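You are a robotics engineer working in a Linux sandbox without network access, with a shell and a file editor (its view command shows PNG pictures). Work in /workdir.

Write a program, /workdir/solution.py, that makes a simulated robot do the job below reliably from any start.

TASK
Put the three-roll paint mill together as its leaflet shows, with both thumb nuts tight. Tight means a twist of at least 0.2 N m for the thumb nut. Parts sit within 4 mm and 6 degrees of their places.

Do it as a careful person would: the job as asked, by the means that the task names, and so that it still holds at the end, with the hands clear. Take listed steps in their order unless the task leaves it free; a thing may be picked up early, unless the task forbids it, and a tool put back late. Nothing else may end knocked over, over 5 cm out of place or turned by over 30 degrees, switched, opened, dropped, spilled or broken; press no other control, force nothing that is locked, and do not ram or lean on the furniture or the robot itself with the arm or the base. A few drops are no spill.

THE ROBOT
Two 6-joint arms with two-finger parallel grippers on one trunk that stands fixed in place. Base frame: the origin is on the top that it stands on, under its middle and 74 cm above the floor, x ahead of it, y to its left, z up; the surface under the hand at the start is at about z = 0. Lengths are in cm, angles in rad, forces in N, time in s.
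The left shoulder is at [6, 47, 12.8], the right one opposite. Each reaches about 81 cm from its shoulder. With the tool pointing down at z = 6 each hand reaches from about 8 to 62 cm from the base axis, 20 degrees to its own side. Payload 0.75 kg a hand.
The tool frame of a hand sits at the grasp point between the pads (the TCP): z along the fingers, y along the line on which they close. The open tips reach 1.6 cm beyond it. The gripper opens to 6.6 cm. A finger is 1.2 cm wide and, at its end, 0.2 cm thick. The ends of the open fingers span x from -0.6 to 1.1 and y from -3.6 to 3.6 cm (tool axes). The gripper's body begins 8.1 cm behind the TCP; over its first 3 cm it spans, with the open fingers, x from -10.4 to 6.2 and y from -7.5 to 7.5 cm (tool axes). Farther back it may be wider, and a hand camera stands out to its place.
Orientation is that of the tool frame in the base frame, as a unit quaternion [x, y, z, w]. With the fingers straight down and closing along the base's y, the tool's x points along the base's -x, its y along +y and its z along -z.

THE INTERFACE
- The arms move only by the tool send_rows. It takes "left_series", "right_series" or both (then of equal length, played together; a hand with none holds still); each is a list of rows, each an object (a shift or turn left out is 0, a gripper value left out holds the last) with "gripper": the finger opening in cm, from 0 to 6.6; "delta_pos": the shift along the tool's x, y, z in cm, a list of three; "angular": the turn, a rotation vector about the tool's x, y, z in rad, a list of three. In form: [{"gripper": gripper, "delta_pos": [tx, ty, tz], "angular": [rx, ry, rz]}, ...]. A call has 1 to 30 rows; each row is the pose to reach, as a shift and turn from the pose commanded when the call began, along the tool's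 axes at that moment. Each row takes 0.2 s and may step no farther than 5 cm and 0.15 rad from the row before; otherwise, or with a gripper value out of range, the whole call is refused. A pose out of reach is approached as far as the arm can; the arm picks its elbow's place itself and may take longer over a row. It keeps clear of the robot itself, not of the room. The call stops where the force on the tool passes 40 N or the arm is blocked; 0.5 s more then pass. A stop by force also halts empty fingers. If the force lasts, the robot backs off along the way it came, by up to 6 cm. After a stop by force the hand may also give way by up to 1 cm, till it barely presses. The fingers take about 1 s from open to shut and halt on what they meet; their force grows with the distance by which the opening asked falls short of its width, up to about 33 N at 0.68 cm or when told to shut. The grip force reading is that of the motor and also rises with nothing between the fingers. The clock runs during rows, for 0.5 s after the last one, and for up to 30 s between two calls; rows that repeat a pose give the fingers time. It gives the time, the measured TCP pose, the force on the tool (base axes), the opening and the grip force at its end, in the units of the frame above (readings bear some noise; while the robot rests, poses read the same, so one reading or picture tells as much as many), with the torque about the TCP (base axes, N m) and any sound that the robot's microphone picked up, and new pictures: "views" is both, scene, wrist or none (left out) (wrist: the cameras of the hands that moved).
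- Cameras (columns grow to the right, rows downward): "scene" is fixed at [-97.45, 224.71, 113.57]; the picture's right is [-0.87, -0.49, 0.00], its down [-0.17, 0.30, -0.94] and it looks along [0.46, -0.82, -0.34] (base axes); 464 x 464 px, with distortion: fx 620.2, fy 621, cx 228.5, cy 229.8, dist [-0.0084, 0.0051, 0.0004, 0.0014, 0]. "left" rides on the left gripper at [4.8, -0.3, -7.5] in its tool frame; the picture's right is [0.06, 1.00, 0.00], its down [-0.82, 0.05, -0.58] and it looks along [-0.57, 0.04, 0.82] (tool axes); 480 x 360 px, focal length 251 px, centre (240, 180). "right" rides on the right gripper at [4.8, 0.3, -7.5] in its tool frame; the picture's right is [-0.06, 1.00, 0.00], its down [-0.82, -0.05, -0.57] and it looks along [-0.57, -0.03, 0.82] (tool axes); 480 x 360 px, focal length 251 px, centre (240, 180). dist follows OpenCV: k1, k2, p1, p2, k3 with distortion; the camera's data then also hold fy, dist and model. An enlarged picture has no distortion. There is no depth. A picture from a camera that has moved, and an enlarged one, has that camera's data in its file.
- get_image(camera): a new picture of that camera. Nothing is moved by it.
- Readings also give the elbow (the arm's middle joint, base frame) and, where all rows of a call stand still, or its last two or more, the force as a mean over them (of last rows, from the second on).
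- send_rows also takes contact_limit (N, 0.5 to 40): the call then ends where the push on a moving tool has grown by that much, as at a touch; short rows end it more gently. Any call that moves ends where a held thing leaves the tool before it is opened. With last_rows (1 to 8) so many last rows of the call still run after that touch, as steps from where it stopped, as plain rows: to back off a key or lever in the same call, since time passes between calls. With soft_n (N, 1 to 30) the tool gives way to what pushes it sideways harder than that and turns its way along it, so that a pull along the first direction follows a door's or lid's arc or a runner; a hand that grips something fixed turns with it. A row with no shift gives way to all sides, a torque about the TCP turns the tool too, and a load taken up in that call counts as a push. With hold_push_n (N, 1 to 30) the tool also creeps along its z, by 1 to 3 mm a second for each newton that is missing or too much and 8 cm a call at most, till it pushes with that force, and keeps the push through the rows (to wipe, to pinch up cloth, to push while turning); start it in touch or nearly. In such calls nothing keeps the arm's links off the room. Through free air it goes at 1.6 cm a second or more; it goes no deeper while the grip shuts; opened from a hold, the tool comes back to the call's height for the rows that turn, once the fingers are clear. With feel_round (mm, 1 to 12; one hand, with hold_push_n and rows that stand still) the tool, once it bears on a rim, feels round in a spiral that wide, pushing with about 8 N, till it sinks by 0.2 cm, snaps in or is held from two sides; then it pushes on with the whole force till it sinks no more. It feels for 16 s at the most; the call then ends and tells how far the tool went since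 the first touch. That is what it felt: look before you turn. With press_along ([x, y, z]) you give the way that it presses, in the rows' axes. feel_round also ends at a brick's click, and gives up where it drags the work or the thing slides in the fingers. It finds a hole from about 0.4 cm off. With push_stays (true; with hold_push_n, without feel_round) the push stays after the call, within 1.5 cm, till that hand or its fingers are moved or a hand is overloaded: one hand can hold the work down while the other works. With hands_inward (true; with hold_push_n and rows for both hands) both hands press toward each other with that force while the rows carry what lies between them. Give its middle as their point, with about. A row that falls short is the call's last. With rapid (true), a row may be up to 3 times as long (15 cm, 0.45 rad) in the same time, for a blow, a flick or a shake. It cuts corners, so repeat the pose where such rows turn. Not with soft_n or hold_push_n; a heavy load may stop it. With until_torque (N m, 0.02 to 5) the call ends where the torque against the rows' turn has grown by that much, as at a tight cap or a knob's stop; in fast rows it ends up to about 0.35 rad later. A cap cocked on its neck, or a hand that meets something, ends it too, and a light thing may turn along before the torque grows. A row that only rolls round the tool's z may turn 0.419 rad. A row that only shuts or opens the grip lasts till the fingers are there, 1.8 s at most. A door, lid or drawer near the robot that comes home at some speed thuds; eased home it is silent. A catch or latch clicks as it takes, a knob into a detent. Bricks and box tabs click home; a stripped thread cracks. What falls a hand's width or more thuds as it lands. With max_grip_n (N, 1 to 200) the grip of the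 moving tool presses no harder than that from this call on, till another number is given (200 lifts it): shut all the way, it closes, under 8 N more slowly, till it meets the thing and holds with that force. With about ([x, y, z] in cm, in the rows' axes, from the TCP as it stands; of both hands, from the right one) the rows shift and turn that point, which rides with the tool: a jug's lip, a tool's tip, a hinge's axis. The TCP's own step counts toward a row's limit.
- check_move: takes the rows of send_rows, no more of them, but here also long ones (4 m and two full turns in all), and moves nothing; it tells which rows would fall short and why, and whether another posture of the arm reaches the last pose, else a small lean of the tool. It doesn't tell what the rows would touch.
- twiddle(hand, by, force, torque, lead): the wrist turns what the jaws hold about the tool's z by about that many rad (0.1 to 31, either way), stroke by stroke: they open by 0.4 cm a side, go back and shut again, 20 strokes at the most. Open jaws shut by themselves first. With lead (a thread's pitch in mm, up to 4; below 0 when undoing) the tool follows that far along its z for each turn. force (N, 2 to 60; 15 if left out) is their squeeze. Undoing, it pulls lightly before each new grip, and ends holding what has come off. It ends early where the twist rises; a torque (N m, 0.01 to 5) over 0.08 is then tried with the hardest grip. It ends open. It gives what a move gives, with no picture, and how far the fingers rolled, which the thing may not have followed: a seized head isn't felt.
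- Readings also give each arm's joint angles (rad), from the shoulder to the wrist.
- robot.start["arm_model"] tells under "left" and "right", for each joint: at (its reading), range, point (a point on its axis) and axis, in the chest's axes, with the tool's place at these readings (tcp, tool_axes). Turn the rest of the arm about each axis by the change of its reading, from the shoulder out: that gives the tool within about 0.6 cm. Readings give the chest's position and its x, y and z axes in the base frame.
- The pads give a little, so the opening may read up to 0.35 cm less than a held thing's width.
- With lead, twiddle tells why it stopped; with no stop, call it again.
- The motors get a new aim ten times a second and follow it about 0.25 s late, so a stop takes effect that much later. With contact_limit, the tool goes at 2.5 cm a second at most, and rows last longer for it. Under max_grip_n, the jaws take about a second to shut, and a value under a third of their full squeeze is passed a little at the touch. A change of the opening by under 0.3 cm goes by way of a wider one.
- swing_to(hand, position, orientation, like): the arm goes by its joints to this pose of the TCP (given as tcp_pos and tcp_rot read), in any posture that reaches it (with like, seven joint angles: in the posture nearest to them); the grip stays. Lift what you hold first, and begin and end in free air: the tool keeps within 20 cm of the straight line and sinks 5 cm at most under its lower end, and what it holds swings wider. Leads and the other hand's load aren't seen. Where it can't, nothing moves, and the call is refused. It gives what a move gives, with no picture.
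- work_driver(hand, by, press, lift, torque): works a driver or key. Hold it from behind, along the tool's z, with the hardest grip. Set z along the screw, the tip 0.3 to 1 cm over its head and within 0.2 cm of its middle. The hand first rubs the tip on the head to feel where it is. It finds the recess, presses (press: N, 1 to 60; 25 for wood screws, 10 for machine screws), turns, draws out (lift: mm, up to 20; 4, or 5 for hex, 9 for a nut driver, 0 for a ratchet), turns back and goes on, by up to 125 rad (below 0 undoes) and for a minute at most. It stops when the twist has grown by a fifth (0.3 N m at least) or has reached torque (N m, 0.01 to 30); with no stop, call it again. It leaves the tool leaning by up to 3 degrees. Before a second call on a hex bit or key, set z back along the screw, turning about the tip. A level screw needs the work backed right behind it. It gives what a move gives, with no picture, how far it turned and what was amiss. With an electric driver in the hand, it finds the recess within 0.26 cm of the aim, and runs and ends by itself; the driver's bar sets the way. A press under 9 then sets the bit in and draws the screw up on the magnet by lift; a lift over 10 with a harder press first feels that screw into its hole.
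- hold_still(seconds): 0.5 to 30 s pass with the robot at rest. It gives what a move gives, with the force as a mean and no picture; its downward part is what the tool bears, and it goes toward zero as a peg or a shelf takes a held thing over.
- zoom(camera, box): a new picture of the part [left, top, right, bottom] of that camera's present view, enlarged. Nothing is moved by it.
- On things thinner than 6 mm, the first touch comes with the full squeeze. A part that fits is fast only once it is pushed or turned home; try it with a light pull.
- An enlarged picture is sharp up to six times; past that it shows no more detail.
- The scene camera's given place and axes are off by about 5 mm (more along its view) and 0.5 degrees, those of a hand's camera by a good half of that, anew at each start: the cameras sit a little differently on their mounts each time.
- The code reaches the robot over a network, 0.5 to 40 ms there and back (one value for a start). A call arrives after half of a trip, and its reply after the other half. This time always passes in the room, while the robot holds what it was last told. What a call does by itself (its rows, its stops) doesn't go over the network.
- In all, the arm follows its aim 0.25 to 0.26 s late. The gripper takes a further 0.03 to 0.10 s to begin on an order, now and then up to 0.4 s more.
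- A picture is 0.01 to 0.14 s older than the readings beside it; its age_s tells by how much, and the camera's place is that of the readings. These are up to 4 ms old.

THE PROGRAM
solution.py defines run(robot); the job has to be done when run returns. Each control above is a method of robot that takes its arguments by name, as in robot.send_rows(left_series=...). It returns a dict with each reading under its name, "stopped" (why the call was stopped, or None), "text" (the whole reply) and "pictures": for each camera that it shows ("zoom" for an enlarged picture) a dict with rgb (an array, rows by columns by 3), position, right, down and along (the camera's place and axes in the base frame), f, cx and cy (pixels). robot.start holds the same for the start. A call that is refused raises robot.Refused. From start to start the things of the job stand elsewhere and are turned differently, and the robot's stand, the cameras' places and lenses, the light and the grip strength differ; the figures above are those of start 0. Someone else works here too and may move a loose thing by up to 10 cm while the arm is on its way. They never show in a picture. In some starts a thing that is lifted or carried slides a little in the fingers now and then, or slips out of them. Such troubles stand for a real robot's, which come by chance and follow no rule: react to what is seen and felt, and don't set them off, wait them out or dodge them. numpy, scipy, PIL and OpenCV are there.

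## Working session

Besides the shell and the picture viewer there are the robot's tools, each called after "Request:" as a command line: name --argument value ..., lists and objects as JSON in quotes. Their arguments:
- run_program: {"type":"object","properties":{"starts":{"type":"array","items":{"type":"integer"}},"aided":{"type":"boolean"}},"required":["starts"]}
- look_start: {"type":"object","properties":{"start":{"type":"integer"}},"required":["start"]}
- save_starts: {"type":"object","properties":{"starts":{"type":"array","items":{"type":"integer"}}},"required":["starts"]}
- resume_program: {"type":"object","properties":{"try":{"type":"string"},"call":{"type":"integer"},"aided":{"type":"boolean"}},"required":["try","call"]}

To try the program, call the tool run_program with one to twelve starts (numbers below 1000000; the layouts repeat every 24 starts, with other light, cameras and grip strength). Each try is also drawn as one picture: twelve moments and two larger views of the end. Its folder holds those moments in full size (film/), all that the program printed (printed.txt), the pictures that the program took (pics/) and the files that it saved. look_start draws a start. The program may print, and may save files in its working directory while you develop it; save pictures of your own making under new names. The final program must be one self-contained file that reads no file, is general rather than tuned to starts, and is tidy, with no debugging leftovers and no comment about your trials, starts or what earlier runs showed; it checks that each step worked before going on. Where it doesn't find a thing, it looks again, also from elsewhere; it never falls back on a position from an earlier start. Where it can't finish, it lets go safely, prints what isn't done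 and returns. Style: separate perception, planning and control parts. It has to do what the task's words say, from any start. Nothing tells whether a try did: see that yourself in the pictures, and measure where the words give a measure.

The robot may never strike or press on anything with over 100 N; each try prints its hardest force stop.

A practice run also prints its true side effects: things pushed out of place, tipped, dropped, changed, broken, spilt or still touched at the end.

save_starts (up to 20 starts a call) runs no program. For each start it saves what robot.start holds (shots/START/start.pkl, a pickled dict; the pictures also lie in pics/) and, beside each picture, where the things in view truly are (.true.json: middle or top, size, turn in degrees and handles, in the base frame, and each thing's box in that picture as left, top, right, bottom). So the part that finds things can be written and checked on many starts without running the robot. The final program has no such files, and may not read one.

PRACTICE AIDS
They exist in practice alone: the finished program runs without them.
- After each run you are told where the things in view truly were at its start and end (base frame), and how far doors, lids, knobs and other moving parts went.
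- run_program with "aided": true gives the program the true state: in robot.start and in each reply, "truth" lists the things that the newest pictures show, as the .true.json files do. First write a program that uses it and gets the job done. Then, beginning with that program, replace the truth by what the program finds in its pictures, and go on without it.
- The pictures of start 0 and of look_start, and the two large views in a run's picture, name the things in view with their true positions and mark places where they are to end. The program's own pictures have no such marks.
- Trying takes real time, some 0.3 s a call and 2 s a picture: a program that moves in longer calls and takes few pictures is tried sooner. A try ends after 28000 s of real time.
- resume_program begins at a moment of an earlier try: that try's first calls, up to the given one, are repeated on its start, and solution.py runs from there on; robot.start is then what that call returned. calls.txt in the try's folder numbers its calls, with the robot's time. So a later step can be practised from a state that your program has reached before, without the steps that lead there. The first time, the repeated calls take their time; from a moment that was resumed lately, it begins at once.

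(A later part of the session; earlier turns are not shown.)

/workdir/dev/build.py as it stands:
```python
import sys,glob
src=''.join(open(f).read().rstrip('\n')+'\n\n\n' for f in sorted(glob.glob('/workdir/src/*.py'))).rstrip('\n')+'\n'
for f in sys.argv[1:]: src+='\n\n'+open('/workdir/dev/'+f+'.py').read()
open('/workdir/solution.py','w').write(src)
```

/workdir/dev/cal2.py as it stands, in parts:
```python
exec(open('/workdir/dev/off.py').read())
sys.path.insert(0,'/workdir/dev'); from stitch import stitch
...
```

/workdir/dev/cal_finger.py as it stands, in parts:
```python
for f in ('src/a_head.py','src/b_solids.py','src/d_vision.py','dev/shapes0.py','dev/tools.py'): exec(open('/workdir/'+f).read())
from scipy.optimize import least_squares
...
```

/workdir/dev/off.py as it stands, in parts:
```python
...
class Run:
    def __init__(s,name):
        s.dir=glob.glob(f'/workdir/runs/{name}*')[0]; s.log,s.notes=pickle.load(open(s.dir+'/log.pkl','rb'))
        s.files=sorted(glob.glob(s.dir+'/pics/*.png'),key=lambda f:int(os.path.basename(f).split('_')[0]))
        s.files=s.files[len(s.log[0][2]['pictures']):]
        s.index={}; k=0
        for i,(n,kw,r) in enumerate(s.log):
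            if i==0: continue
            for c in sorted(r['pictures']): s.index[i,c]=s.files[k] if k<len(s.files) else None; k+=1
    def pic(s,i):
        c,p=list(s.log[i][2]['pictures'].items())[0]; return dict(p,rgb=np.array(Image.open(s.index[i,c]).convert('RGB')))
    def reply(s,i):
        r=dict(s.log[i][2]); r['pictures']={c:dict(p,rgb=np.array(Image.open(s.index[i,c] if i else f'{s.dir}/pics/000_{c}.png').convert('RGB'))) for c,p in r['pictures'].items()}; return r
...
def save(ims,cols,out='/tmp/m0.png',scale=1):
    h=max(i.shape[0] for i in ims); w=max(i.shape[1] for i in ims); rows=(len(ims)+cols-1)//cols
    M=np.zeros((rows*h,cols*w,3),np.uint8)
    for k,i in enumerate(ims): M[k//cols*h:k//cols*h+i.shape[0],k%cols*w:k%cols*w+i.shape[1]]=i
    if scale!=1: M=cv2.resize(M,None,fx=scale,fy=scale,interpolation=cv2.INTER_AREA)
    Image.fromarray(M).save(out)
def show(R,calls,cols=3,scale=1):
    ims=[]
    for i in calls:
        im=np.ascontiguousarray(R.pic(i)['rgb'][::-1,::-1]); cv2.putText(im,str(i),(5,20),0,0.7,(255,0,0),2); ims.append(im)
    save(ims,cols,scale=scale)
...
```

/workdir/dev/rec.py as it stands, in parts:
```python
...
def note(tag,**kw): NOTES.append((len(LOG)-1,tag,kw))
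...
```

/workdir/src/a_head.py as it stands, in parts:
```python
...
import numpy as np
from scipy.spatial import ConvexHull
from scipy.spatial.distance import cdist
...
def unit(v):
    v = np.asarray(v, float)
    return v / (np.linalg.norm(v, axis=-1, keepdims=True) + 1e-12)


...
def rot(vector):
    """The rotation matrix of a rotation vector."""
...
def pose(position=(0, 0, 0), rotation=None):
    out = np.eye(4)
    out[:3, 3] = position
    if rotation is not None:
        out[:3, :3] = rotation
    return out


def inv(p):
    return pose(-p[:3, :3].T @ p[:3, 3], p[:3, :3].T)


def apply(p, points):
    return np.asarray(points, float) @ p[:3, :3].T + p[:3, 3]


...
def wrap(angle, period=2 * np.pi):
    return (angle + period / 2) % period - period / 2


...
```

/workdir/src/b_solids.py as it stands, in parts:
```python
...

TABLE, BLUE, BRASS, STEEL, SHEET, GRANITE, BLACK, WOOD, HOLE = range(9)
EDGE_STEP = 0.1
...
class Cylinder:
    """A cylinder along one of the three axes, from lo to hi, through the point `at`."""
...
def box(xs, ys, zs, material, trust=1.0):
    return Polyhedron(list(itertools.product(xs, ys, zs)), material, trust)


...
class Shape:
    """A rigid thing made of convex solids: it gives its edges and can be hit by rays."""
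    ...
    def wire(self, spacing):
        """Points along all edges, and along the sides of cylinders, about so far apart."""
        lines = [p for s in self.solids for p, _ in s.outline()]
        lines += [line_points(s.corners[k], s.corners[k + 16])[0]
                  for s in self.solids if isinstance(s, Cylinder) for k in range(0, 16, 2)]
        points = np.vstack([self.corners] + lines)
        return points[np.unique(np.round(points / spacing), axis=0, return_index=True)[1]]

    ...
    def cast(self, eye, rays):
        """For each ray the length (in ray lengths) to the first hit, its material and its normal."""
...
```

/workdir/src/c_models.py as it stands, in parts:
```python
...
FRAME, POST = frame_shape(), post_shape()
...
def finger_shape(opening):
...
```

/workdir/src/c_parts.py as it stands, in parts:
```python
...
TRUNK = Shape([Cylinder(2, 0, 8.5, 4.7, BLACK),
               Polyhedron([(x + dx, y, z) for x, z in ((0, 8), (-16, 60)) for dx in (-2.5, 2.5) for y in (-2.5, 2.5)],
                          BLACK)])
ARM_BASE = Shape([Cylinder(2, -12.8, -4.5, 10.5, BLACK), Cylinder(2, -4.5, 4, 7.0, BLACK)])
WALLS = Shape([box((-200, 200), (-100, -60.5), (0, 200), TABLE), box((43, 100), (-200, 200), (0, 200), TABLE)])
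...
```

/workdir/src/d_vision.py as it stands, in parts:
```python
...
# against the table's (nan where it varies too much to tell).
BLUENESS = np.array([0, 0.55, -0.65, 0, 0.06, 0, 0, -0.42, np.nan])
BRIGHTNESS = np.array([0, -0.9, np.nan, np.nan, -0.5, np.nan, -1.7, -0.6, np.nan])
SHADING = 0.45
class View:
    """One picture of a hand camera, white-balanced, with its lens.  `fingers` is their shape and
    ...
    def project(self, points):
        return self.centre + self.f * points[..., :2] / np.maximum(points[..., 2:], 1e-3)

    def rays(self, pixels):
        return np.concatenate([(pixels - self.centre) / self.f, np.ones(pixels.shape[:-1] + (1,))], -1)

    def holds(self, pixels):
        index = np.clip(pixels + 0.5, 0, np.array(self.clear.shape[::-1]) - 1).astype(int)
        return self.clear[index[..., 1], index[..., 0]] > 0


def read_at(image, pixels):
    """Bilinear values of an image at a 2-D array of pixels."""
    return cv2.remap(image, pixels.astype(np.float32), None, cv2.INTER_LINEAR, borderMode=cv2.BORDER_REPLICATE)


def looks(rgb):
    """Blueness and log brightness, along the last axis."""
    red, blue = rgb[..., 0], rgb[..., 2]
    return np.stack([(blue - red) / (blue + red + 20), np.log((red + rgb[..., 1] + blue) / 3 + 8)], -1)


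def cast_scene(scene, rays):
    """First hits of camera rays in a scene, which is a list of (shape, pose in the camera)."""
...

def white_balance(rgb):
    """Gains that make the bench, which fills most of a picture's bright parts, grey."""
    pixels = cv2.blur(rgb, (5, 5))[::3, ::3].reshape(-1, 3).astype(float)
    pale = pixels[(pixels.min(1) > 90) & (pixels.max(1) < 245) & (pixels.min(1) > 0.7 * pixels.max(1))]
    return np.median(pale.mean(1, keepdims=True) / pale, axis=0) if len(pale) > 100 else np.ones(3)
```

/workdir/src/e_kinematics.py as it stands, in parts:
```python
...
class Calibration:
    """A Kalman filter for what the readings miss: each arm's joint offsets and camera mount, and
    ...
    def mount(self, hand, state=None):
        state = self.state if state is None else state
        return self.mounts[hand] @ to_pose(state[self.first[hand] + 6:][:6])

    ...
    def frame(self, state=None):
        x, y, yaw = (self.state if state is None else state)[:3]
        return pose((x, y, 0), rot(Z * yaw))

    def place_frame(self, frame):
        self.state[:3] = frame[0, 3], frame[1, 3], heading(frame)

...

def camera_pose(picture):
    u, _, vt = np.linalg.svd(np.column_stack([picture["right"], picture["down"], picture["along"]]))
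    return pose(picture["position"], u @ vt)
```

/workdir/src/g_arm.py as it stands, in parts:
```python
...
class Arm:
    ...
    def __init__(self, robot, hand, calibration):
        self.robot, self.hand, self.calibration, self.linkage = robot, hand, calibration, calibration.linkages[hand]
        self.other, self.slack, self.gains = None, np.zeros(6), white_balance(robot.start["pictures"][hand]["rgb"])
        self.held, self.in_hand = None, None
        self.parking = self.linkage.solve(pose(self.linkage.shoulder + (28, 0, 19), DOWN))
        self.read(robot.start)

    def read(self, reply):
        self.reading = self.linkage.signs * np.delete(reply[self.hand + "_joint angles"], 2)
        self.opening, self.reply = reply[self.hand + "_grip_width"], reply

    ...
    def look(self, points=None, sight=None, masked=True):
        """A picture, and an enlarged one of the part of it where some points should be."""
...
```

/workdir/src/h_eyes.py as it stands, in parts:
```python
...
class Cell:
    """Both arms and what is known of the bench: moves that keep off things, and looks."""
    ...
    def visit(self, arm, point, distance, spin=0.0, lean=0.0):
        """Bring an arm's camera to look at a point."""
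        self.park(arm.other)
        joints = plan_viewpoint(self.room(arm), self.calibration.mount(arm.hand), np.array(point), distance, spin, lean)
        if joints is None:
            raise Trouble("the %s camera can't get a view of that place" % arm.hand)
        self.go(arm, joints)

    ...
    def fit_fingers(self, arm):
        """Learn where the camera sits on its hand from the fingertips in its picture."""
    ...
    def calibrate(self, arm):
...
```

```bash
cd /workdir; cat > dev/x3.py <<'E'
@recorded
def run(robot):
    c=Cell(robot); c.start0=robot.start
    for arm in c.arms: c.fit_fingers(arm)
    c.calibration.place_frame(pose((33.5,-3,0))); c.world.frame_found=True
    for arm,ys in ((c.left,(25,6)),(c.right,(-13,-32,-51))):
        for k,y in enumerate(ys):
            for x in (15,35,55)[::1-2*(k%2)]:
                try: c.visit(arm,(x,y,0),38)
                except Trouble as e: print(x,y,e); continue
                arm.look(); note('survey',hand=arm.hand,reading=arm.reading,at=(x,y))
                robot.zoom(camera=arm.hand,box=[120,0,360,180])
    c.calibration.place_frame(pose((33.5,TRUTH['roll mill crank'][0]['centre'][1]+30,0)))
    c.calibration.covariance[:3,:3]=np.diag([0.5,0.5,0.02])**2
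    import io,contextlib
    with contextlib.redirect_stdout(io.StringIO()):
        for arm in c.arms[::-1]: c.calibrate(arm)
    note('cal',state=c.calibration.state,cov=c.calibration.covariance,truth=TRUTH); print(c.calibration.state[:3])
E
python3 dev/build.py rec x1 x2 x3
```

```text
(no output)
```

Request:
run_program --starts '[2,3,9,16]' --aided true

```text
start 2: the program ran to its end; ended at 113 s after 78 calls; force stops 0; side effects: none; picture: runs/024_start2/film.png
truly, at the start (base frame, cm): two-gear roll middle [18.5, 6.6, 2.3], turned 95.0 degrees; brass-gear roll middle [50.7, 13.1, 2.3], turned 169.0 degrees; black-gear roll middle [17.1, -8.4, 2.5], turned 7.0 degrees; bearing comb middle [20.2, -57.0, 1.9], turned -118.0 degrees; bearing comb middle [40.2, -49.8, 1.9], turned -146.0 degrees; steel hopper middle [47.8, -26.7, 2.0], turned 64.0 degrees; steel apron chute middle [9.8, -21.8, 0.9], turned -92.0 degrees; roll mill crank middle [33.4, -44.0, 5.1], turned 90.0 degrees; thumb nut middle [22.2, -34.3, 0.8], turned 135.0 degrees; thumb nut middle [39.6, -36.8, 0.8], turned -167.0 degrees; leaflet middle [59.8, 43.0, 13.3], turned -90.0 degrees; tube socket middle [40.9, 62.0, 2.1], turned -90.0 degrees; steel barrel middle [33.4, 30.5, 3.1], turned -90.0 degrees; yoke middle [33.4, 62.8, 1.6], turned -90.0 degrees; brass screw cap middle [24.4, 31.0, 0.8], turned 90.0 degrees; piston middle [32.4, 22.5, 4.1], turned -90.0 degrees
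truly, at the end (base frame, cm): two-gear roll middle [18.5, 6.6, 2.3], turned 95.0 degrees; brass-gear roll middle [50.7, 13.1, 2.3], turned 169.0 degrees; black-gear roll middle [17.1, -8.4, 2.5], turned 7.0 degrees; bearing comb middle [20.2, -57.0, 1.9], turned -118.0 degrees; bearing comb middle [40.2, -49.8, 1.9], turned -146.0 degrees; steel hopper middle [47.8, -26.7, 2.0], turned 64.0 degrees; steel apron chute middle [9.8, -21.8, 0.9], turned -92.0 degrees; roll mill crank middle [33.4, -44.0, 5.1], turned 90.0 degrees; thumb nut middle [22.2, -34.3, 0.8], turned 135.0 degrees; thumb nut middle [39.6, -36.8, 0.8], turned -167.0 degrees; piston middle [32.4, 22.5, 4.1], turned -90.0 degrees; palm knob middle [23.9, 24.0, 1.2], turned 90.0 degrees; steel barrel middle [33.4, 30.5, 3.1], turned -90.0 degrees; leaflet middle [64.4, -17.4, 13.3], turned -90.0 degrees; brass screw cap middle [24.4, 31.0, 0.8], turned 90.0 degrees
[ 34.19 -13.79   0.02]
cpu 2

start 3: the program ran to its end; ended at 120 s after 80 calls; force stops 0; side effects: none; picture: runs/024_start3/film.png
truly, at the start (base frame, cm): two-gear roll middle [34.9, 17.5, 3.4], turned -90.0 degrees; brass-gear roll middle [19.6, 8.4, 2.3], turned 63.0 degrees; black-gear roll middle [32.9, -5.2, 3.2], turned 166.0 degrees; bearing comb middle [35.6, -20.7, 1.9], turned 9.0 degrees; bearing comb middle [15.9, -27.7, 1.9], turned 70.0 degrees; steel hopper middle [49.0, -26.3, 2.0], turned 120.0 degrees; steel apron chute middle [48.2, -45.5, 0.9], turned -119.0 degrees; roll mill crank middle [33.4, -34.0, 5.1], turned 90.0 degrees; thumb nut middle [17.6, -7.4, 0.8], turned 0.0 degrees; thumb nut middle [21.9, -40.8, 0.8], turned 137.0 degrees; steel barrel middle [33.4,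 40.5, 3.1], turned -90.0 degrees; leaflet middle [59.8, 53.0, 13.3], turned -90.0 degrees; piston middle [32.4, 32.5, 4.1], turned -90.0 degrees; brass screw cap middle [24.4, 41.0, 0.8], turned 90.0 degrees; tube socket middle [40.9, 72.0, 2.1], turned -90.0 degrees; brass nozzle middle [23.9, 69.2, 2.9], turned -90.0 degrees
truly, at the end (base frame, cm): two-gear roll middle [34.9, 17.5, 3.4], turned -90.0 degrees; brass-gear roll middle [19.6, 8.4, 2.3], turned 63.0 degrees; black-gear roll middle [32.9, -5.2, 3.2], turned 166.0 degrees; bearing comb middle [35.6, -20.7, 1.9], turned 9.0 degrees; bearing comb middle [15.9, -27.7, 1.9], turned 70.0 degrees; steel hopper middle [49.0, -26.3, 2.0], turned 120.0 degrees; steel apron chute middle [48.2, -45.5, 0.9], turned -119.0 degrees; roll mill crank middle [33.4, -34.0, 5.1], turned 90.0 degrees; thumb nut middle [17.6, -7.4, 0.8], turned 0.0 degrees; thumb nut middle [21.9, -40.8, 0.8], turned 137.0 degrees; leaflet middle [63.0, 4.5, 13.3], turned -89.0 degrees; piston middle [32.4, 32.5, 4.1], turned -90.0 degrees; steel barrel middle [33.4, 40.5, 3.1], turned -90.0 degrees; brass screw cap middle [24.4, 41.0, 0.8], turned 90.0 degrees
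[33.33 -3.83  0.01]
cpu 2

start 9: the program ran to its end; ended at 117 s after 78 calls; force stops 0; side effects: none; picture: runs/024_start9/film.png
truly, at the start (base frame, cm): two-gear roll middle [34.9, 17.5, 3.4], turned -90.0 degrees; brass-gear roll middle [23.1, 7.5, 2.3], turned 17.0 degrees; black-gear roll middle [42.1, 17.8, 3.4], turned -90.0 degrees; bearing comb middle [31.4, -24.5, 1.9], turned 21.0 degrees; bearing comb middle [5.9, -15.6, 1.9], turned 174.0 degrees; steel hopper middle [44.7, -30.4, 2.0], turned -67.0 degrees; steel apron chute middle [21.5, -42.5, 0.9], turned 156.0 degrees; roll mill crank middle [33.4, -34.0, 5.1], turned 90.0 degrees; thumb nut middle [24.4, -33.0, 0.8], turned 122.0 degrees; thumb nut middle [17.7, -0.9, 0.8], turned 166.0 degrees; steel barrel middle [33.4, 40.5, 3.1], turned -90.0 degrees; brass screw cap middle [24.4, 41.0, 0.8], turned 90.0 degrees; piston middle [32.4, 32.5, 4.1], turned -90.0 degrees; palm knob middle [23.9, 34.0, 1.2], turned 90.0 degrees; brass nozzle middle [23.9, 69.2, 2.9], turned -90.0 degrees; leaflet middle [59.8, 53.0, 13.3], turned -90.0 degrees
truly, at the end (base frame, cm): two-gear roll middle [34.9, 17.5, 3.4], turned -90.0 degrees; brass-gear roll middle [23.1, 7.5, 2.3], turned 17.0 degrees; black-gear roll middle [42.1, 17.8, 3.4], turned -90.0 degrees; bearing comb middle [31.4, -24.5, 1.9], turned 21.0 degrees; bearing comb middle [5.9, -15.6, 1.9], turned 174.0 degrees; steel hopper middle [44.7, -30.4, 2.0], turned -67.0 degrees; steel apron chute middle [21.5, -42.5, 0.9], turned 156.0 degrees; roll mill crank middle [33.4, -34.0, 5.1], turned 90.0 degrees; thumb nut middle [24.4, -33.0, 0.8], turned 122.0 degrees; thumb nut middle [17.7, -0.9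, 0.8], turned 166.0 degrees; leaflet middle [60.2, 3.1, 13.3], turned -95.0 degrees; piston middle [32.4, 32.5, 4.1], turned -90.0 degrees; palm knob middle [23.9, 34.0, 1.2], turned 90.0 degrees; steel barrel middle [33.4, 40.5, 3.1], turned -90.0 degrees; brass screw cap middle [24.4, 41.0, 0.8], turned 90.0 degrees
[32.93 -3.77  0.  ]
cpu 2

start 16: the program ran to its end; ended at 113 s after 77 calls; force stops 0; side effects: none; picture: runs/024_start16/film.png
truly, at the start (base frame, cm): two-gear roll middle [34.9, 17.5, 3.4], turned -90.0 degrees; brass-gear roll middle [17.8, 15.3, 2.3], turned -165.0 degrees; black-gear roll middle [42.1, 17.8, 3.4], turned -90.0 degrees; bearing comb middle [52.0, 3.0, 1.9], turned 11.0 degrees; bearing comb middle [17.9, -14.1, 1.9], turned -81.0 degrees; steel hopper middle [39.0, -22.1, 2.0], turned -116.0 degrees; steel apron chute middle [60.8, -40.1, 0.9], turned -163.0 degrees; roll mill crank middle [33.4, -34.0, 5.1], turned 90.0 degrees; thumb nut middle [52.4, -14.8, 0.8], turned 98.0 degrees; thumb nut middle [34.1, -37.8, 0.8], turned -48.0 degrees; piston middle [32.4, 32.5, 4.1], turned -90.0 degrees; palm knob middle [23.9, 34.0, 1.2], turned 90.0 degrees; leaflet middle [65.4, -1.4, 13.3], turned -90.0 degrees; steel barrel middle [33.4, 40.5, 3.1], turned -90.0 degrees; brass screw cap middle [24.4, 41.0, 0.8], turned 90.0 degrees
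truly, at the end (base frame, cm): two-gear roll middle [34.9, 17.5, 3.4], turned -90.0 degrees; brass-gear roll middle [17.8, 15.3, 2.3], turned -165.0 degrees; black-gear roll middle [42.1, 17.8, 3.4], turned -90.0 degrees; bearing comb middle [52.0, 3.0, 1.9], turned 11.0 degrees; bearing comb middle [17.9, -14.1, 1.9], turned -81.0 degrees; steel hopper middle [39.0, -22.1, 2.0], turned -116.0 degrees; steel apron chute middle [60.8, -40.1, 0.9], turned -163.0 degrees; roll mill crank middle [33.4, -34.0, 5.1], turned 90.0 degrees; thumb nut middle [52.4, -14.8, 0.8], turned 98.0 degrees; thumb nut middle [34.1, -37.8, 0.8], turned -48.0 degrees; piston middle [32.4, 32.5, 4.1], turned -90.0 degrees; leaflet middle [65.4, -1.4, 13.3], turned -90.0 degrees; palm knob middle [23.9, 34.0, 1.2], turned 90.0 degrees; steel barrel middle [33.4, 40.5, 3.1], turned -90.0 degrees; brass screw cap middle [24.4, 41.0, 0.8], turned 90.0 degrees
[33.11 -4.33 -0.01]
cpu 2
```

```bash
cd /workdir; python3 - <<'E'
exec(open('dev/off.py').read())
R=Run('024_start9')
L=[n[0] for n in R.notes if n[1]=='survey']
show(R,L,cols=3,scale=0.8)
E
```

```text
(no output)
```

View /tmp/m0.png

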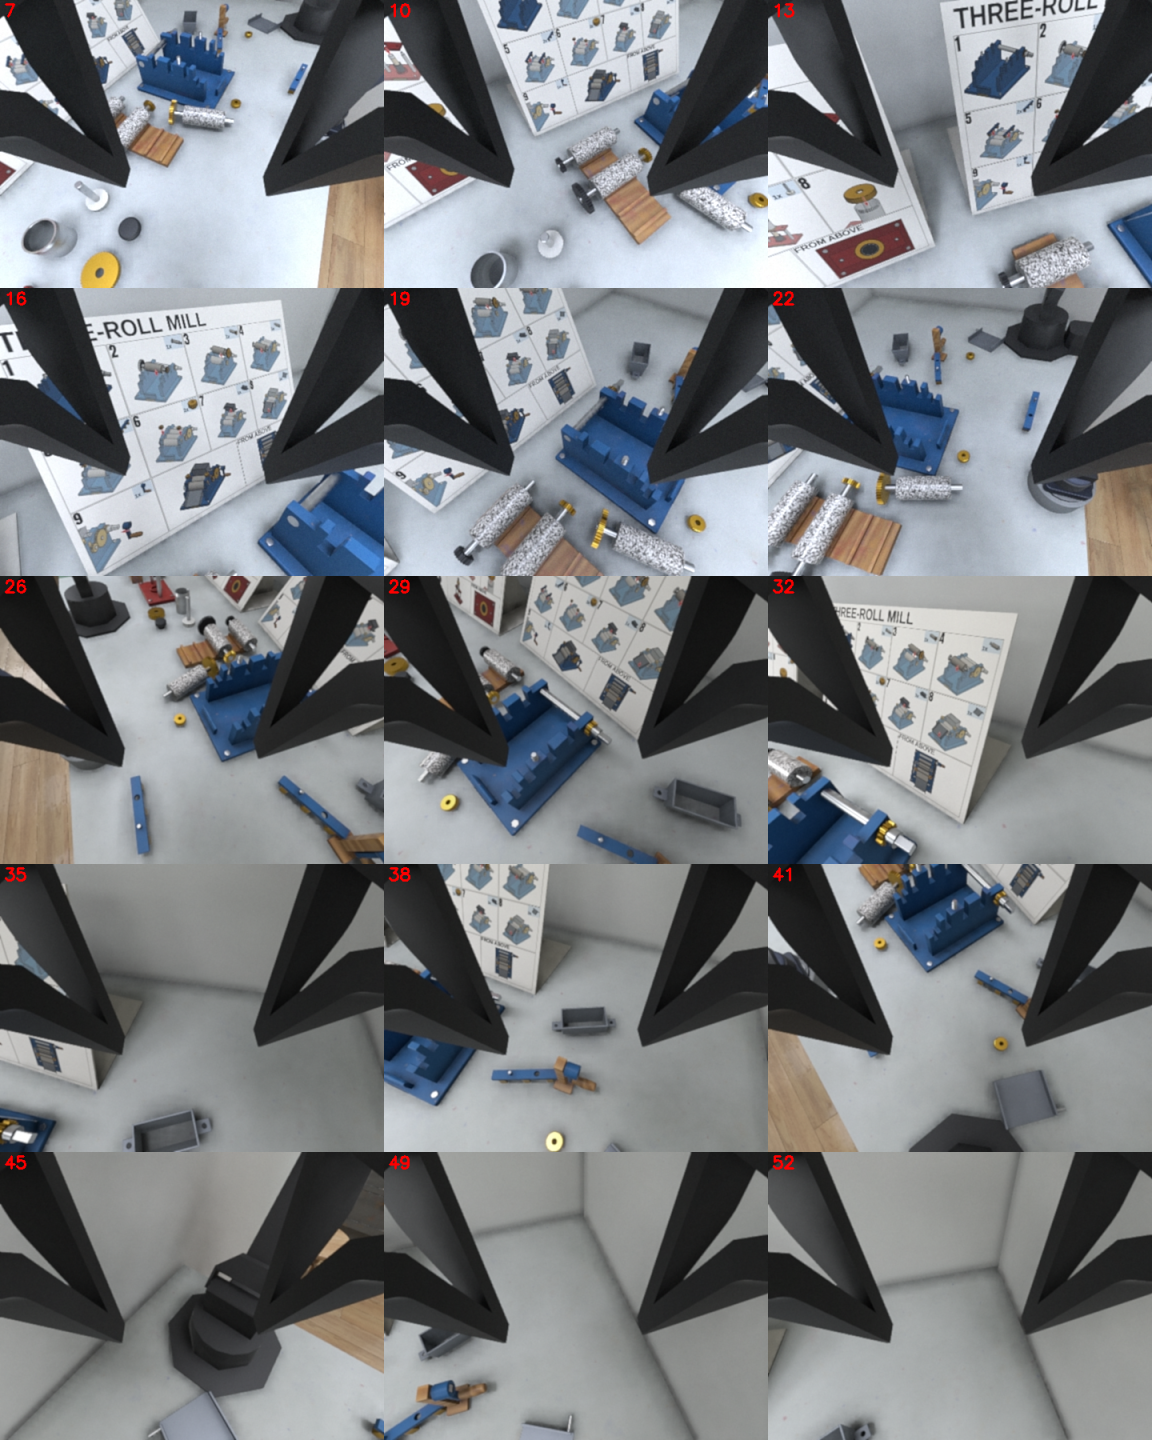

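```bash
cd /workdir; cat > dev/surv.py <<'E'
exec(open('/workdir/dev/off.py').read())
class FakeSight:
    def __init__(s,cal,hand,reading,views): s.hand,s.reading,s.calibration,s.views=hand,reading,cal,views
    def camera(s,state=None): return s.calibration.camera(s.hand,s.reading,state)
def load_survey(name,zoom=False):
    R=Run(name); st=R.reply(0); cal=Calibration(st,('left','right')); c=[n for n in R.notes if n[1]=='cal'][0][2]
    cal.state,cal.covariance=c['state'],c['cov']; gains={h:white_balance(st['pictures'][h]['rgb']) for h in('left','right')}
    S=[]
    for i,tag,kw in R.notes:
        if tag=='survey':
            h=kw['hand']; fing=(finger_shape(6.6),inv(cal.mount(h)))
            S.append(FakeSight(cal,h,kw['reading'],[View(R.pic(i+k),gains[h],fing) for k in range(1+zoom)]))
    return R,cal,S,c['truth']
E
cat > /tmp/t1.py <<'E'
exec(open('/workdir/dev/surv.py').read())
def blur(a,s): return cv2.GaussianBlur(a,(0,0),s)
ims=[]
for name,k in (('024_start9',11),('024_start2',1),('024_start3',10),('024_start16',9)):
    R,cal,S,T=load_survey(name); v=S[k].views[0]
    rgb=v.rgb; tint,light=np.moveaxis(looks(rgb),-1,0)
    g=(2*rgb[...,1]-rgb[...,0]-rgb[...,2])/(rgb.sum(-1)+rgb[...,1]+40)
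    raw=looks(v.raw)[...,1]; hp=np.abs(blur(raw,0.5)-blur(raw,1.5)); rough=cv2.medianBlur(hp,5)
    w=((np.abs(tint)<0.08)&(rough<0.015)&(v.clear>0)).astype(np.float32); w0=w*(light>np.percentile(light[w>0],70)-0.6); w=w0
    for _ in range(4):
        n=blur(w[::4,::4],10)+1e-6; L=cv2.resize(blur((w*light)[::4,::4],10)/n,(480,360)); Tn=cv2.resize(blur((w*tint)[::4,::4],10)/n,(480,360)); w=w0*(light>L-0.12)
    u=lambda a:np.repeat(np.clip(a*255,0,255).astype(np.uint8)[::-1,::-1,None],3,2)
    ims+=[np.clip(v.raw,0,255).astype(np.uint8)[::-1,::-1],u(0.5+(blur(tint,1.5)-Tn)*6),u(0.75+(light-L)),u(blur(rough,1)*12)]
save(ims,4,scale=0.8)
E
python3 /tmp/t1.py
```

```text
(no output)
```

View /tmp/m0.png

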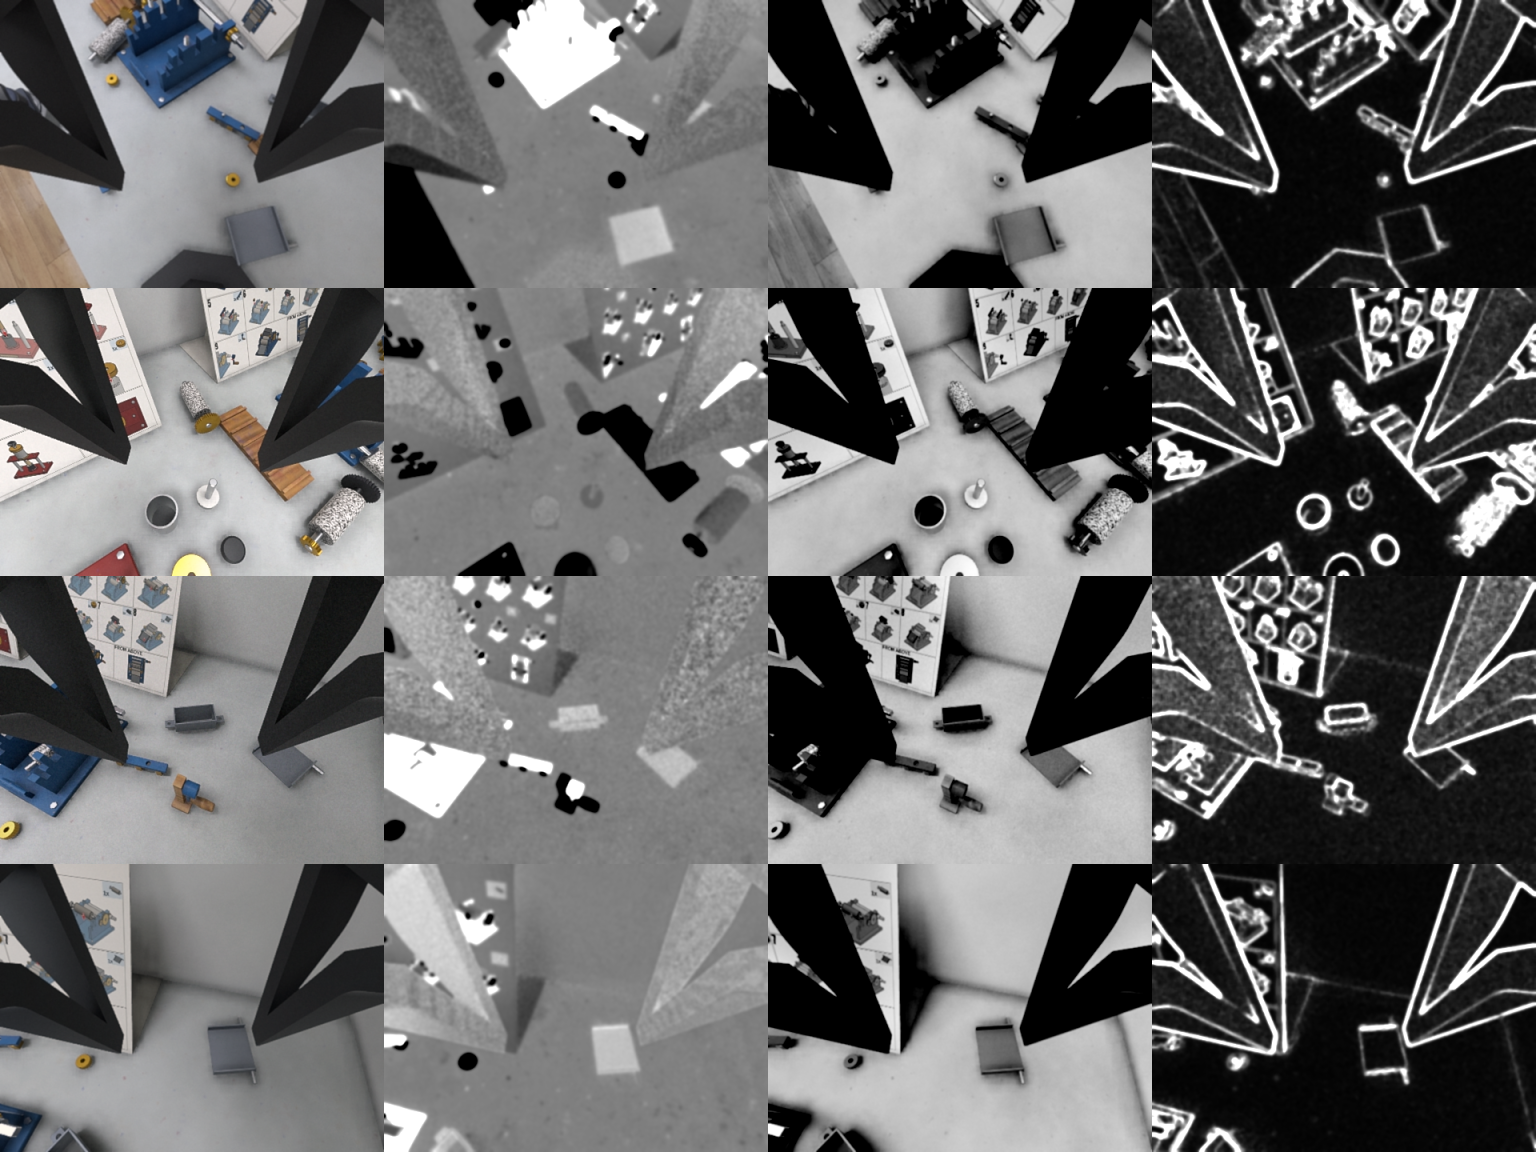

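```bash
cd /workdir; cat > /tmp/t1.py <<'E'
exec(open('/workdir/dev/surv.py').read())
def blur(a,s): return cv2.GaussianBlur(a,(0,0),s)
for name in ('024_start9','024_start2','024_start3','024_start16'):
    R,cal,S,T=load_survey(name,True); out=[];o2=[];o3=[]
    for s in S:
      for j,v in enumerate(s.views):
        tint,light=np.moveaxis(looks(blur(v.rgb,1.5)),-1,0)
        raw=looks(v.raw)[...,1]; rough=cv2.medianBlur(np.abs(blur(raw,0.5)-blur(raw,1.5)),5)
        px=np.stack(np.meshgrid(np.arange(480),np.arange(360)),-1); C=s.camera(); r=v.rays(px)@C[:3,:3].T; g=C[:3,3]-r*(C[2,3]/np.minimum(r[...,2:],-1e-3))
        w=(np.abs(tint)<0.1)&(rough<0.02)&(v.clear>0)&(light>4.3)&(g[...,0]>3)&(g[...,0]<50)&(g[...,1]>-62)&(g[...,1]<40)
        if j==0: out.append(np.median(tint[w])*1000 if w.sum()>200 else np.nan); o3.append(np.median(rough[w])*1000 if w.sum()>200 else np.nan); o2.append(np.exp(np.median(light[w])) if w.sum()>200 else np.nan)
    print(name,np.round(out,0),'\n  light',np.round(o2),'\n  rough',np.round(o3,0))
E
python3 /tmp/t1.py
```

```text
024_start9 [12. 11. 10.  7. 11.  8. 12. 13. 11. 10.  6.  8.  6.  5.  6.] 
  light [224. 208. 207. 198. 182. 186. 173. 153. 188. 158. 160. 164. 163. 173. 178.] 
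  rough [3. 4. 4. 4. 4. 4. 2. 3. 2. 3. 2. 2. 2. 2. 2.]
024_start2 [3. 3. 2. 0. 2. 2. 5. 4. 3. 3. 3. 2. 1. 1. 5.] 
  light [194. 203. 175. 177. 184. 187. 166. 166. 187. 167. 156. 168. 173. 164. 167.] 
  rough [3. 3. 4. 4. 4. 4. 3. 3. 2. 3. 2. 2. 2. 2. 2.]
024_start3 [ 4.  4.  1. -0.  3.  1.  3.  4.  3.  4.  1.  1. -0.  0.  6.] 
  light [186. 219. 205. 174. 206. 201. 172. 151. 156. 151. 165. 153. 146. 155. 121.] 
  rough [3. 3. 3. 3. 3. 3. 5. 6. 6. 6. 6. 6. 6. 6. 7.]
024_start16 [6. 5. 3. 1. 5. 3. 7. 7. 7. 5. 2. 2. 1. 1. 4.] 
  light [195. 184. 174. 180. 172. 179. 162. 166. 158. 171. 156. 158. 160. 164. 148.] 
  rough [2. 3. 3. 3. 3. 3. 2. 2. 2. 2. 2. 2. 2. 2. 2.]
```

```bash
cd /workdir; cat > /tmp/t2.py <<'E'
exec(open('/workdir/dev/surv.py').read())
ims=[]
for name,ks in (('024_start9',(11,12,5)),('024_start2',(6,11,12))):
    R,cal,S,T=load_survey(name)
    for k in ks:
        s=S[k]; v=s.views[0]; inw=inv(s.camera())
        im=np.clip(v.raw*1.5,0,255).astype(np.uint8)
        for shape,p in [(TRUNK,pose())]+[(ARM_BASE,pose(l.shoulder)) for l in cal.linkages.values()]:
            P=apply(inw@p,shape.wire(0.3)); P=P[P[:,2]>2]
            for x,y in v.project(P).round().astype(int):
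                if 0<=x<480 and 0<=y<360: im[y,x]=(255,0,0)
        ims.append(im[::-1,::-1])
save(ims,3)
E
python3 /tmp/t2.py
```

```text
(no output)
```

View /tmp/m0.png

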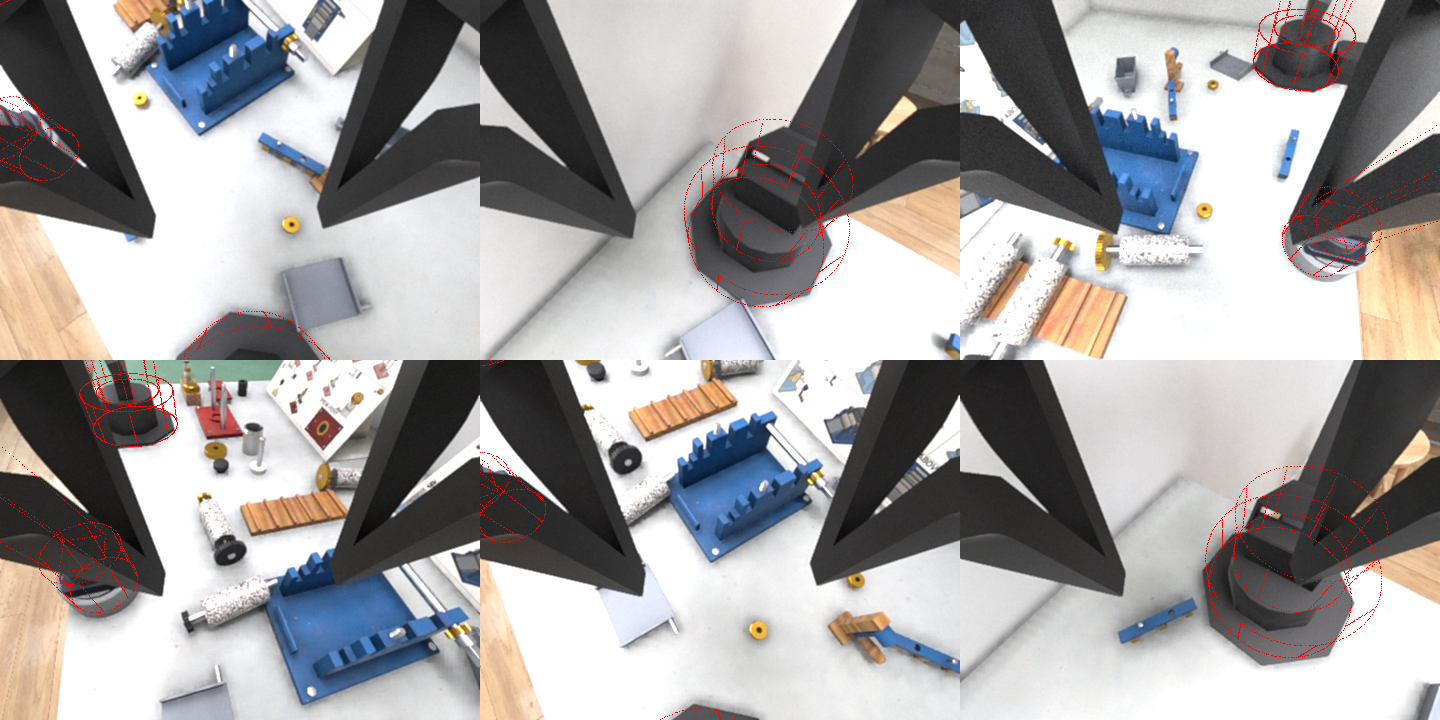

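```bash
cd /workdir; python3 - <<'E'
s=open('src/c_parts.py').read()
s=s.replace("ARM_BASE = Shape([Cylinder(2, -12.8, -4.5, 10.5, BLACK), Cylinder(2, -4.5, 4, 7.0, BLACK)])",
"ARM_BASE = Shape([Cylinder(2, -12.8, -11.8, 10.5, BLACK), Cylinder(2, -11.8, 4, 6.8, BLACK),\n                  box((-19, 0), (-5.5, 5.5), (-12.8, -4.5), BLACK)])")
open('src/c_parts.py','w').write(s)
s=open('src/b_solids.py').read()
s=s.replace("TABLE, BLUE, BRASS, STEEL, SHEET, GRANITE, BLACK, WOOD, HOLE = range(9)","TABLE, BLUE, BRASS, SHEET, GRANITE, BLACK, WOOD, PAPER, STEEL, HOLE = range(10)")
open('src/b_solids.py','w').write(s)
s=open('src/d_vision.py').read()
s=s.replace("BLUENESS = np.array([0, 0.55, -0.65, 0, 0.06, 0, 0, -0.42, np.nan])","BLUENESS = np.array([0, 0.55, -0.65, 0.05, 0, 0, -0.42, 0, 0, np.nan])")
s=s.replace("BRIGHTNESS = np.array([0, -0.9, np.nan, np.nan, -0.5, np.nan, -1.7, -0.6, np.nan])","BRIGHTNESS = np.array([0, -0.9, np.nan, -0.5, np.nan, -1.7, -0.6, np.nan, np.nan, np.nan])")
i=s.index('def white_balance')
s=s[:i]+'''def white_balance(pictures):
    """Gains that make the bench grey, from one camera's pictures: it fills most of the pale parts
    of them that lie near the robot."""
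    pale = [np.ones((1, 3))]
    for picture in pictures:
        view = View(picture)
        colours = cv2.blur(view.raw, (5, 5))[::4, ::4].reshape(-1, 3)
        ground = meet_level(camera_pose(picture), view.rays(view.grid(4)), 0).reshape(-1, 3)
        pale.append(colours[(colours.min(1) > 90) & (colours.max(1) < 245) & (colours.min(1) > 0.7 * colours.max(1))
                            & (np.abs(ground[:, 0] - 24) < 22) & (np.abs(ground[:, 1]) < 60)])
    pale = np.vstack(pale)
    return np.median(pale.mean(1, keepdims=True) / pale, axis=0)


def camera_pose(picture):
    u, _, vt = np.linalg.svd(np.column_stack([picture["right"], picture["down"], picture["along"]]))
    return pose(picture["position"], u @ vt)


def meet_level(camera, rays, height):
    """Where a camera's rays meet a level plane."""
    rays = rays @ camera[:3, :3].T
    return camera[:3, 3] + rays * (height - camera[2, 3]) / np.minimum(rays[..., 2:], -1e-3)
'''
s=s.replace('''    def holds(self, pixels):''','''    def grid(self, stride):
        rows, columns = self.clear.shape
        return np.stack(np.meshgrid(np.arange(0, columns, stride), np.arange(0, rows, stride)), -1)

    def holds(self, pixels):''')
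open('src/d_vision.py','w').write(s)
s=open('src/e_kinematics.py').read()
s=s[:s.index('def camera_pose')].rstrip('\n')+'\n'
open('src/e_kinematics.py','w').write(s)
s=open('src/g_arm.py').read()
s=s.replace('white_balance(robot.start["pictures"][hand]["rgb"])','white_balance([robot.start["pictures"][hand]])')
open('src/g_arm.py','w').write(s)
s=open('dev/surv.py').read()
s=s.replace("gains={h:white_balance(st['pictures'][h]['rgb']) for h in('left','right')}","gains={h:white_balance([R.pic(i) for i,t,kw in R.notes if t=='survey' and kw['hand']==h] if allw else [st['pictures'][h]]) for h in('left','right')}").replace("zoom=False)","zoom=False,allw=True)")
open('dev/surv.py','w').write(s)
E
cat > src/da_search.py <<'E'
# ======================================================================================
# Perception: finding things on the bench
# ======================================================================================


def blur(image, sigma):
    return cv2.GaussianBlur(image, (0, 0), sigma)


def ramp(values, low, high):
    return np.clip((values - low) / (high - low), 0, 1)


def materials_of(view, pixels_per_cm):
    """How much each pixel looks like each of the materials up to PAPER, from 0 to 1.

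    Against the bench, sheet steel is a little bluer, and granite and paper are a little warmer."""
    soft = blur(view.raw, 1.1)
    tint, brightness = looks(soft)[..., 0], soft.mean(2)
    green = (2 * soft[..., 1] - soft[..., 0] - soft[..., 2]) / (soft.sum(2) + soft[..., 1] + 40)
    light, grain = looks(view.raw)[..., 1], max(1.0, pixels_per_cm / 9)
    rough = blur(cv2.medianBlur(np.abs(blur(light, 0.5 * grain) - blur(light, 1.5 * grain)), 5), grain)
    grey, lit, warm = ramp(np.abs(tint), 0.14, 0.09), ramp(brightness, 55, 85), ramp(tint, -0.12, -0.24)
    bench = ramp(np.abs(tint), 0.022, 0.012) * ramp(rough, 0.03, 0.015) * lit
    sheet = ramp(tint, 0.014, 0.028) * grey * ramp(brightness, 25, 45)
    return np.dstack([bench, ramp(tint, 0.14, 0.26), warm * ramp(green, 0.01, 0.04), sheet,
                      grey * ramp(tint, 0.02, 0.005) * ramp(rough, 0.015, 0.035) * lit, grey * ramp(brightness, 105, 70),
                      warm * ramp(green, 0.04, 0.01), 1 - bench]).astype(np.float32)


def read_materials(materials, pixels):
    return np.dstack([read_at(np.ascontiguousarray(materials[..., k:k + 4]), pixels) for k in (0, 4)])


CELL = 0.4


class Chart:
    """A part of the bench as several sights show it, seen from straight above.

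    Only a thing's true height brings the sights into agreement, so the drawings on the leaflet
    do not pass for parts.  What `scene` hides in a sight has no say."""

    def __init__(self, sights, xs, ys, scene=()):
        self.corner = np.array([xs[0], ys[0]])
        self.cells = np.stack(np.meshgrid(np.arange(*xs, CELL), np.arange(*ys, CELL), indexing="ij"), -1)
        self.sights, self.layers = [], {}
        for sight in sights:
            view, inward = sight.views[0], inv(sight.camera())
            rays = view.rays(view.grid(3))
            depth = cast_scene([(shape, inward @ place) for shape, place in scene], rays.reshape(-1, 3))[0]
            depth = np.where(view.clear[::3, ::3], np.minimum(depth.reshape(rays.shape[:2]), 1e3), 0)
            self.sights.append((sight, inward, cv2.erode(depth.astype(np.float32), np.ones((3, 3)))))

    def votes(self, height):
        """For each sight, what it shows at the cells of a level, their free depth behind, and its say."""
        points = np.dstack([self.cells, np.full(self.cells.shape[:2], height)])
        for sight, inward, depth in self.sights:
            view, seen = sight.views[0], apply(inward, points)
            pixels = view.project(seen)
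            behind = read_at(depth, pixels / 3) - seen[..., 2]
            steepness = np.maximum(-unit(seen) @ inward[:3, 2], 0)
            yield (read_materials(sight.materials, pixels), behind,
                   (view.holds(pixels) & (seen[..., 2] > 5) & (behind > -0.5)) * steepness ** 4)

    def layer(self, height):
        """The mean share of each material at a level, fading where no sight has a say."""
        if height not in self.layers:
            total, weight = 0, 0.02
            for materials, _, say in self.votes(height):
                total, weight = total + materials * say[..., None], weight + say
            self.layers[height] = (total / weight[..., None]).astype(np.float32)
        return self.layers[height]

    def peaks(self, stencil, count, least):
        """The places where the chart is most like a stencil: rows of likeness and pose."""
        yaws = np.arange(stencil.yaws) * 2 * np.pi / stencil.yaws
        scores = np.zeros((len(yaws), *self.cells.shape[:2]), np.float32)
        for (material, height), (points, weights) in stencil.groups.items():
            layer = np.ascontiguousarray(self.layer(height)[..., material])
            for score, yaw in zip(scores, yaws):
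                index = np.round(points @ rot(Z * yaw)[:2, :2].T / CELL).astype(int)
                reach = np.abs(index).max(0)
                kernel = np.zeros(2 * reach + 1, np.float32)
                np.add.at(kernel, tuple((index + reach).T), weights)
                score += cv2.filter2D(layer, -1, kernel, borderType=cv2.BORDER_CONSTANT)
        found = []
        while len(found) < count and scores.max() > least:
            k, i, j = np.unravel_index(scores.argmax(), scores.shape)
            found.append((scores[k, i, j], pose((*self.cells[i, j], 0), rot(Z * yaws[k])) @ stencil.rest))
            near = np.linalg.norm(self.cells - self.cells[i, j], axis=2) < stencil.size
            scores[np.abs(wrap(yaws - yaws[k])) < 0.9] *= ~near
        return found


class Stencil:
    """What a shape at rest shows from above: its materials at their heights, weighted so that a
    perfect match sums to 1, and a margin where its main material has to end."""

    def __init__(self, shape, rotation=None, lift=0.0, yaws=36, margin=1.2):
        self.rest = pose(rotation=rotation) @ pose(-shape.centre)
        self.rest[2, 3] += lift - apply(self.rest, shape.corners)[:, 2].min()
        half = np.abs(apply(self.rest, shape.corners)).max(0)
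        self.yaws, self.size, self.groups = yaws, max(2.0, 0.7 * half[:2].max()), {}
        cells = np.stack(np.meshgrid(*(np.arange(-h - margin, h + margin, CELL / 2) for h in half[:2])), -1)
        eye, inward = Z * 1e4, inv(self.rest)
        rays = (np.dstack([cells, np.zeros(cells.shape[:2])]) - eye).reshape(-1, 3)
        depth, material, _ = (a.reshape(*cells.shape[:2], -1)[..., 0]
                              for a in shape.cast(apply(inward, eye), rays @ inward[:3, :3].T))
        level = max(1.0, half[2] / 5)
        height = np.round(1e4 * (1 - np.minimum(depth, 1)) / level) * level
        areas = np.sqrt(np.bincount(material.ravel(), minlength=STEEL)[:STEEL]) * (np.arange(STEEL) != TABLE)
        main = material == areas.argmax()
        distance, nearest = ndimage.distance_transform_edt(~main, CELL / 2, return_indices=True)
        ring = (material == TABLE) & (distance < margin) & (distance > 0.3)
        weights = np.r_[1 / np.maximum(areas, 1) * (areas > 0) / areas.sum(), 0, 0][material] - 0.7 * ring / ring.sum()
        material, height = np.where(ring, areas.argmax(), material), np.where(ring, height[tuple(nearest)], height)
        for key in set(zip(material[weights != 0].tolist(), height[weights != 0].tolist())):
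            chosen = (material == key[0]) & (height == key[1]) & (weights != 0)
            self.groups[key] = cells[chosen], weights[chosen]
E
sed -i 's/^from scipy.spatial import ConvexHull/from scipy import ndimage\nfrom scipy.spatial import ConvexHull/' src/a_head.py
cat > /tmp/t3.py <<'E'
exec(open('/workdir/dev/surv.py').read())
ims=[]
for name in ('024_start9','024_start2','024_start3','024_start16'):
    R,cal,S,T=load_survey(name)
    for s in S: s.materials=materials_of(s.views[0],6)
    fixed=[(TRUNK,pose())]+[(ARM_BASE,pose(l.shoulder)) for l in cal.linkages.values()]
    t=time.time(); ch=Chart(S,(0,72),(-66,42),fixed+[(FRAME,cal.frame())]); L=ch.layer(2.0); print(time.time()-t)
    pal=np.array([(200,200,200),(0,60,255),(255,220,0),(0,255,255),(255,0,255),(0,90,0),(200,90,0),(20,0,0)])
    ims.append(np.clip(L@pal,0,255).astype(np.uint8)[::-1,::-1])
save(ims,2,scale=2.5)
E
python3 /tmp/t3.py
```

```text
0.1966710090637207
0.20294189453125
0.21546268463134766
0.17974352836608887
```

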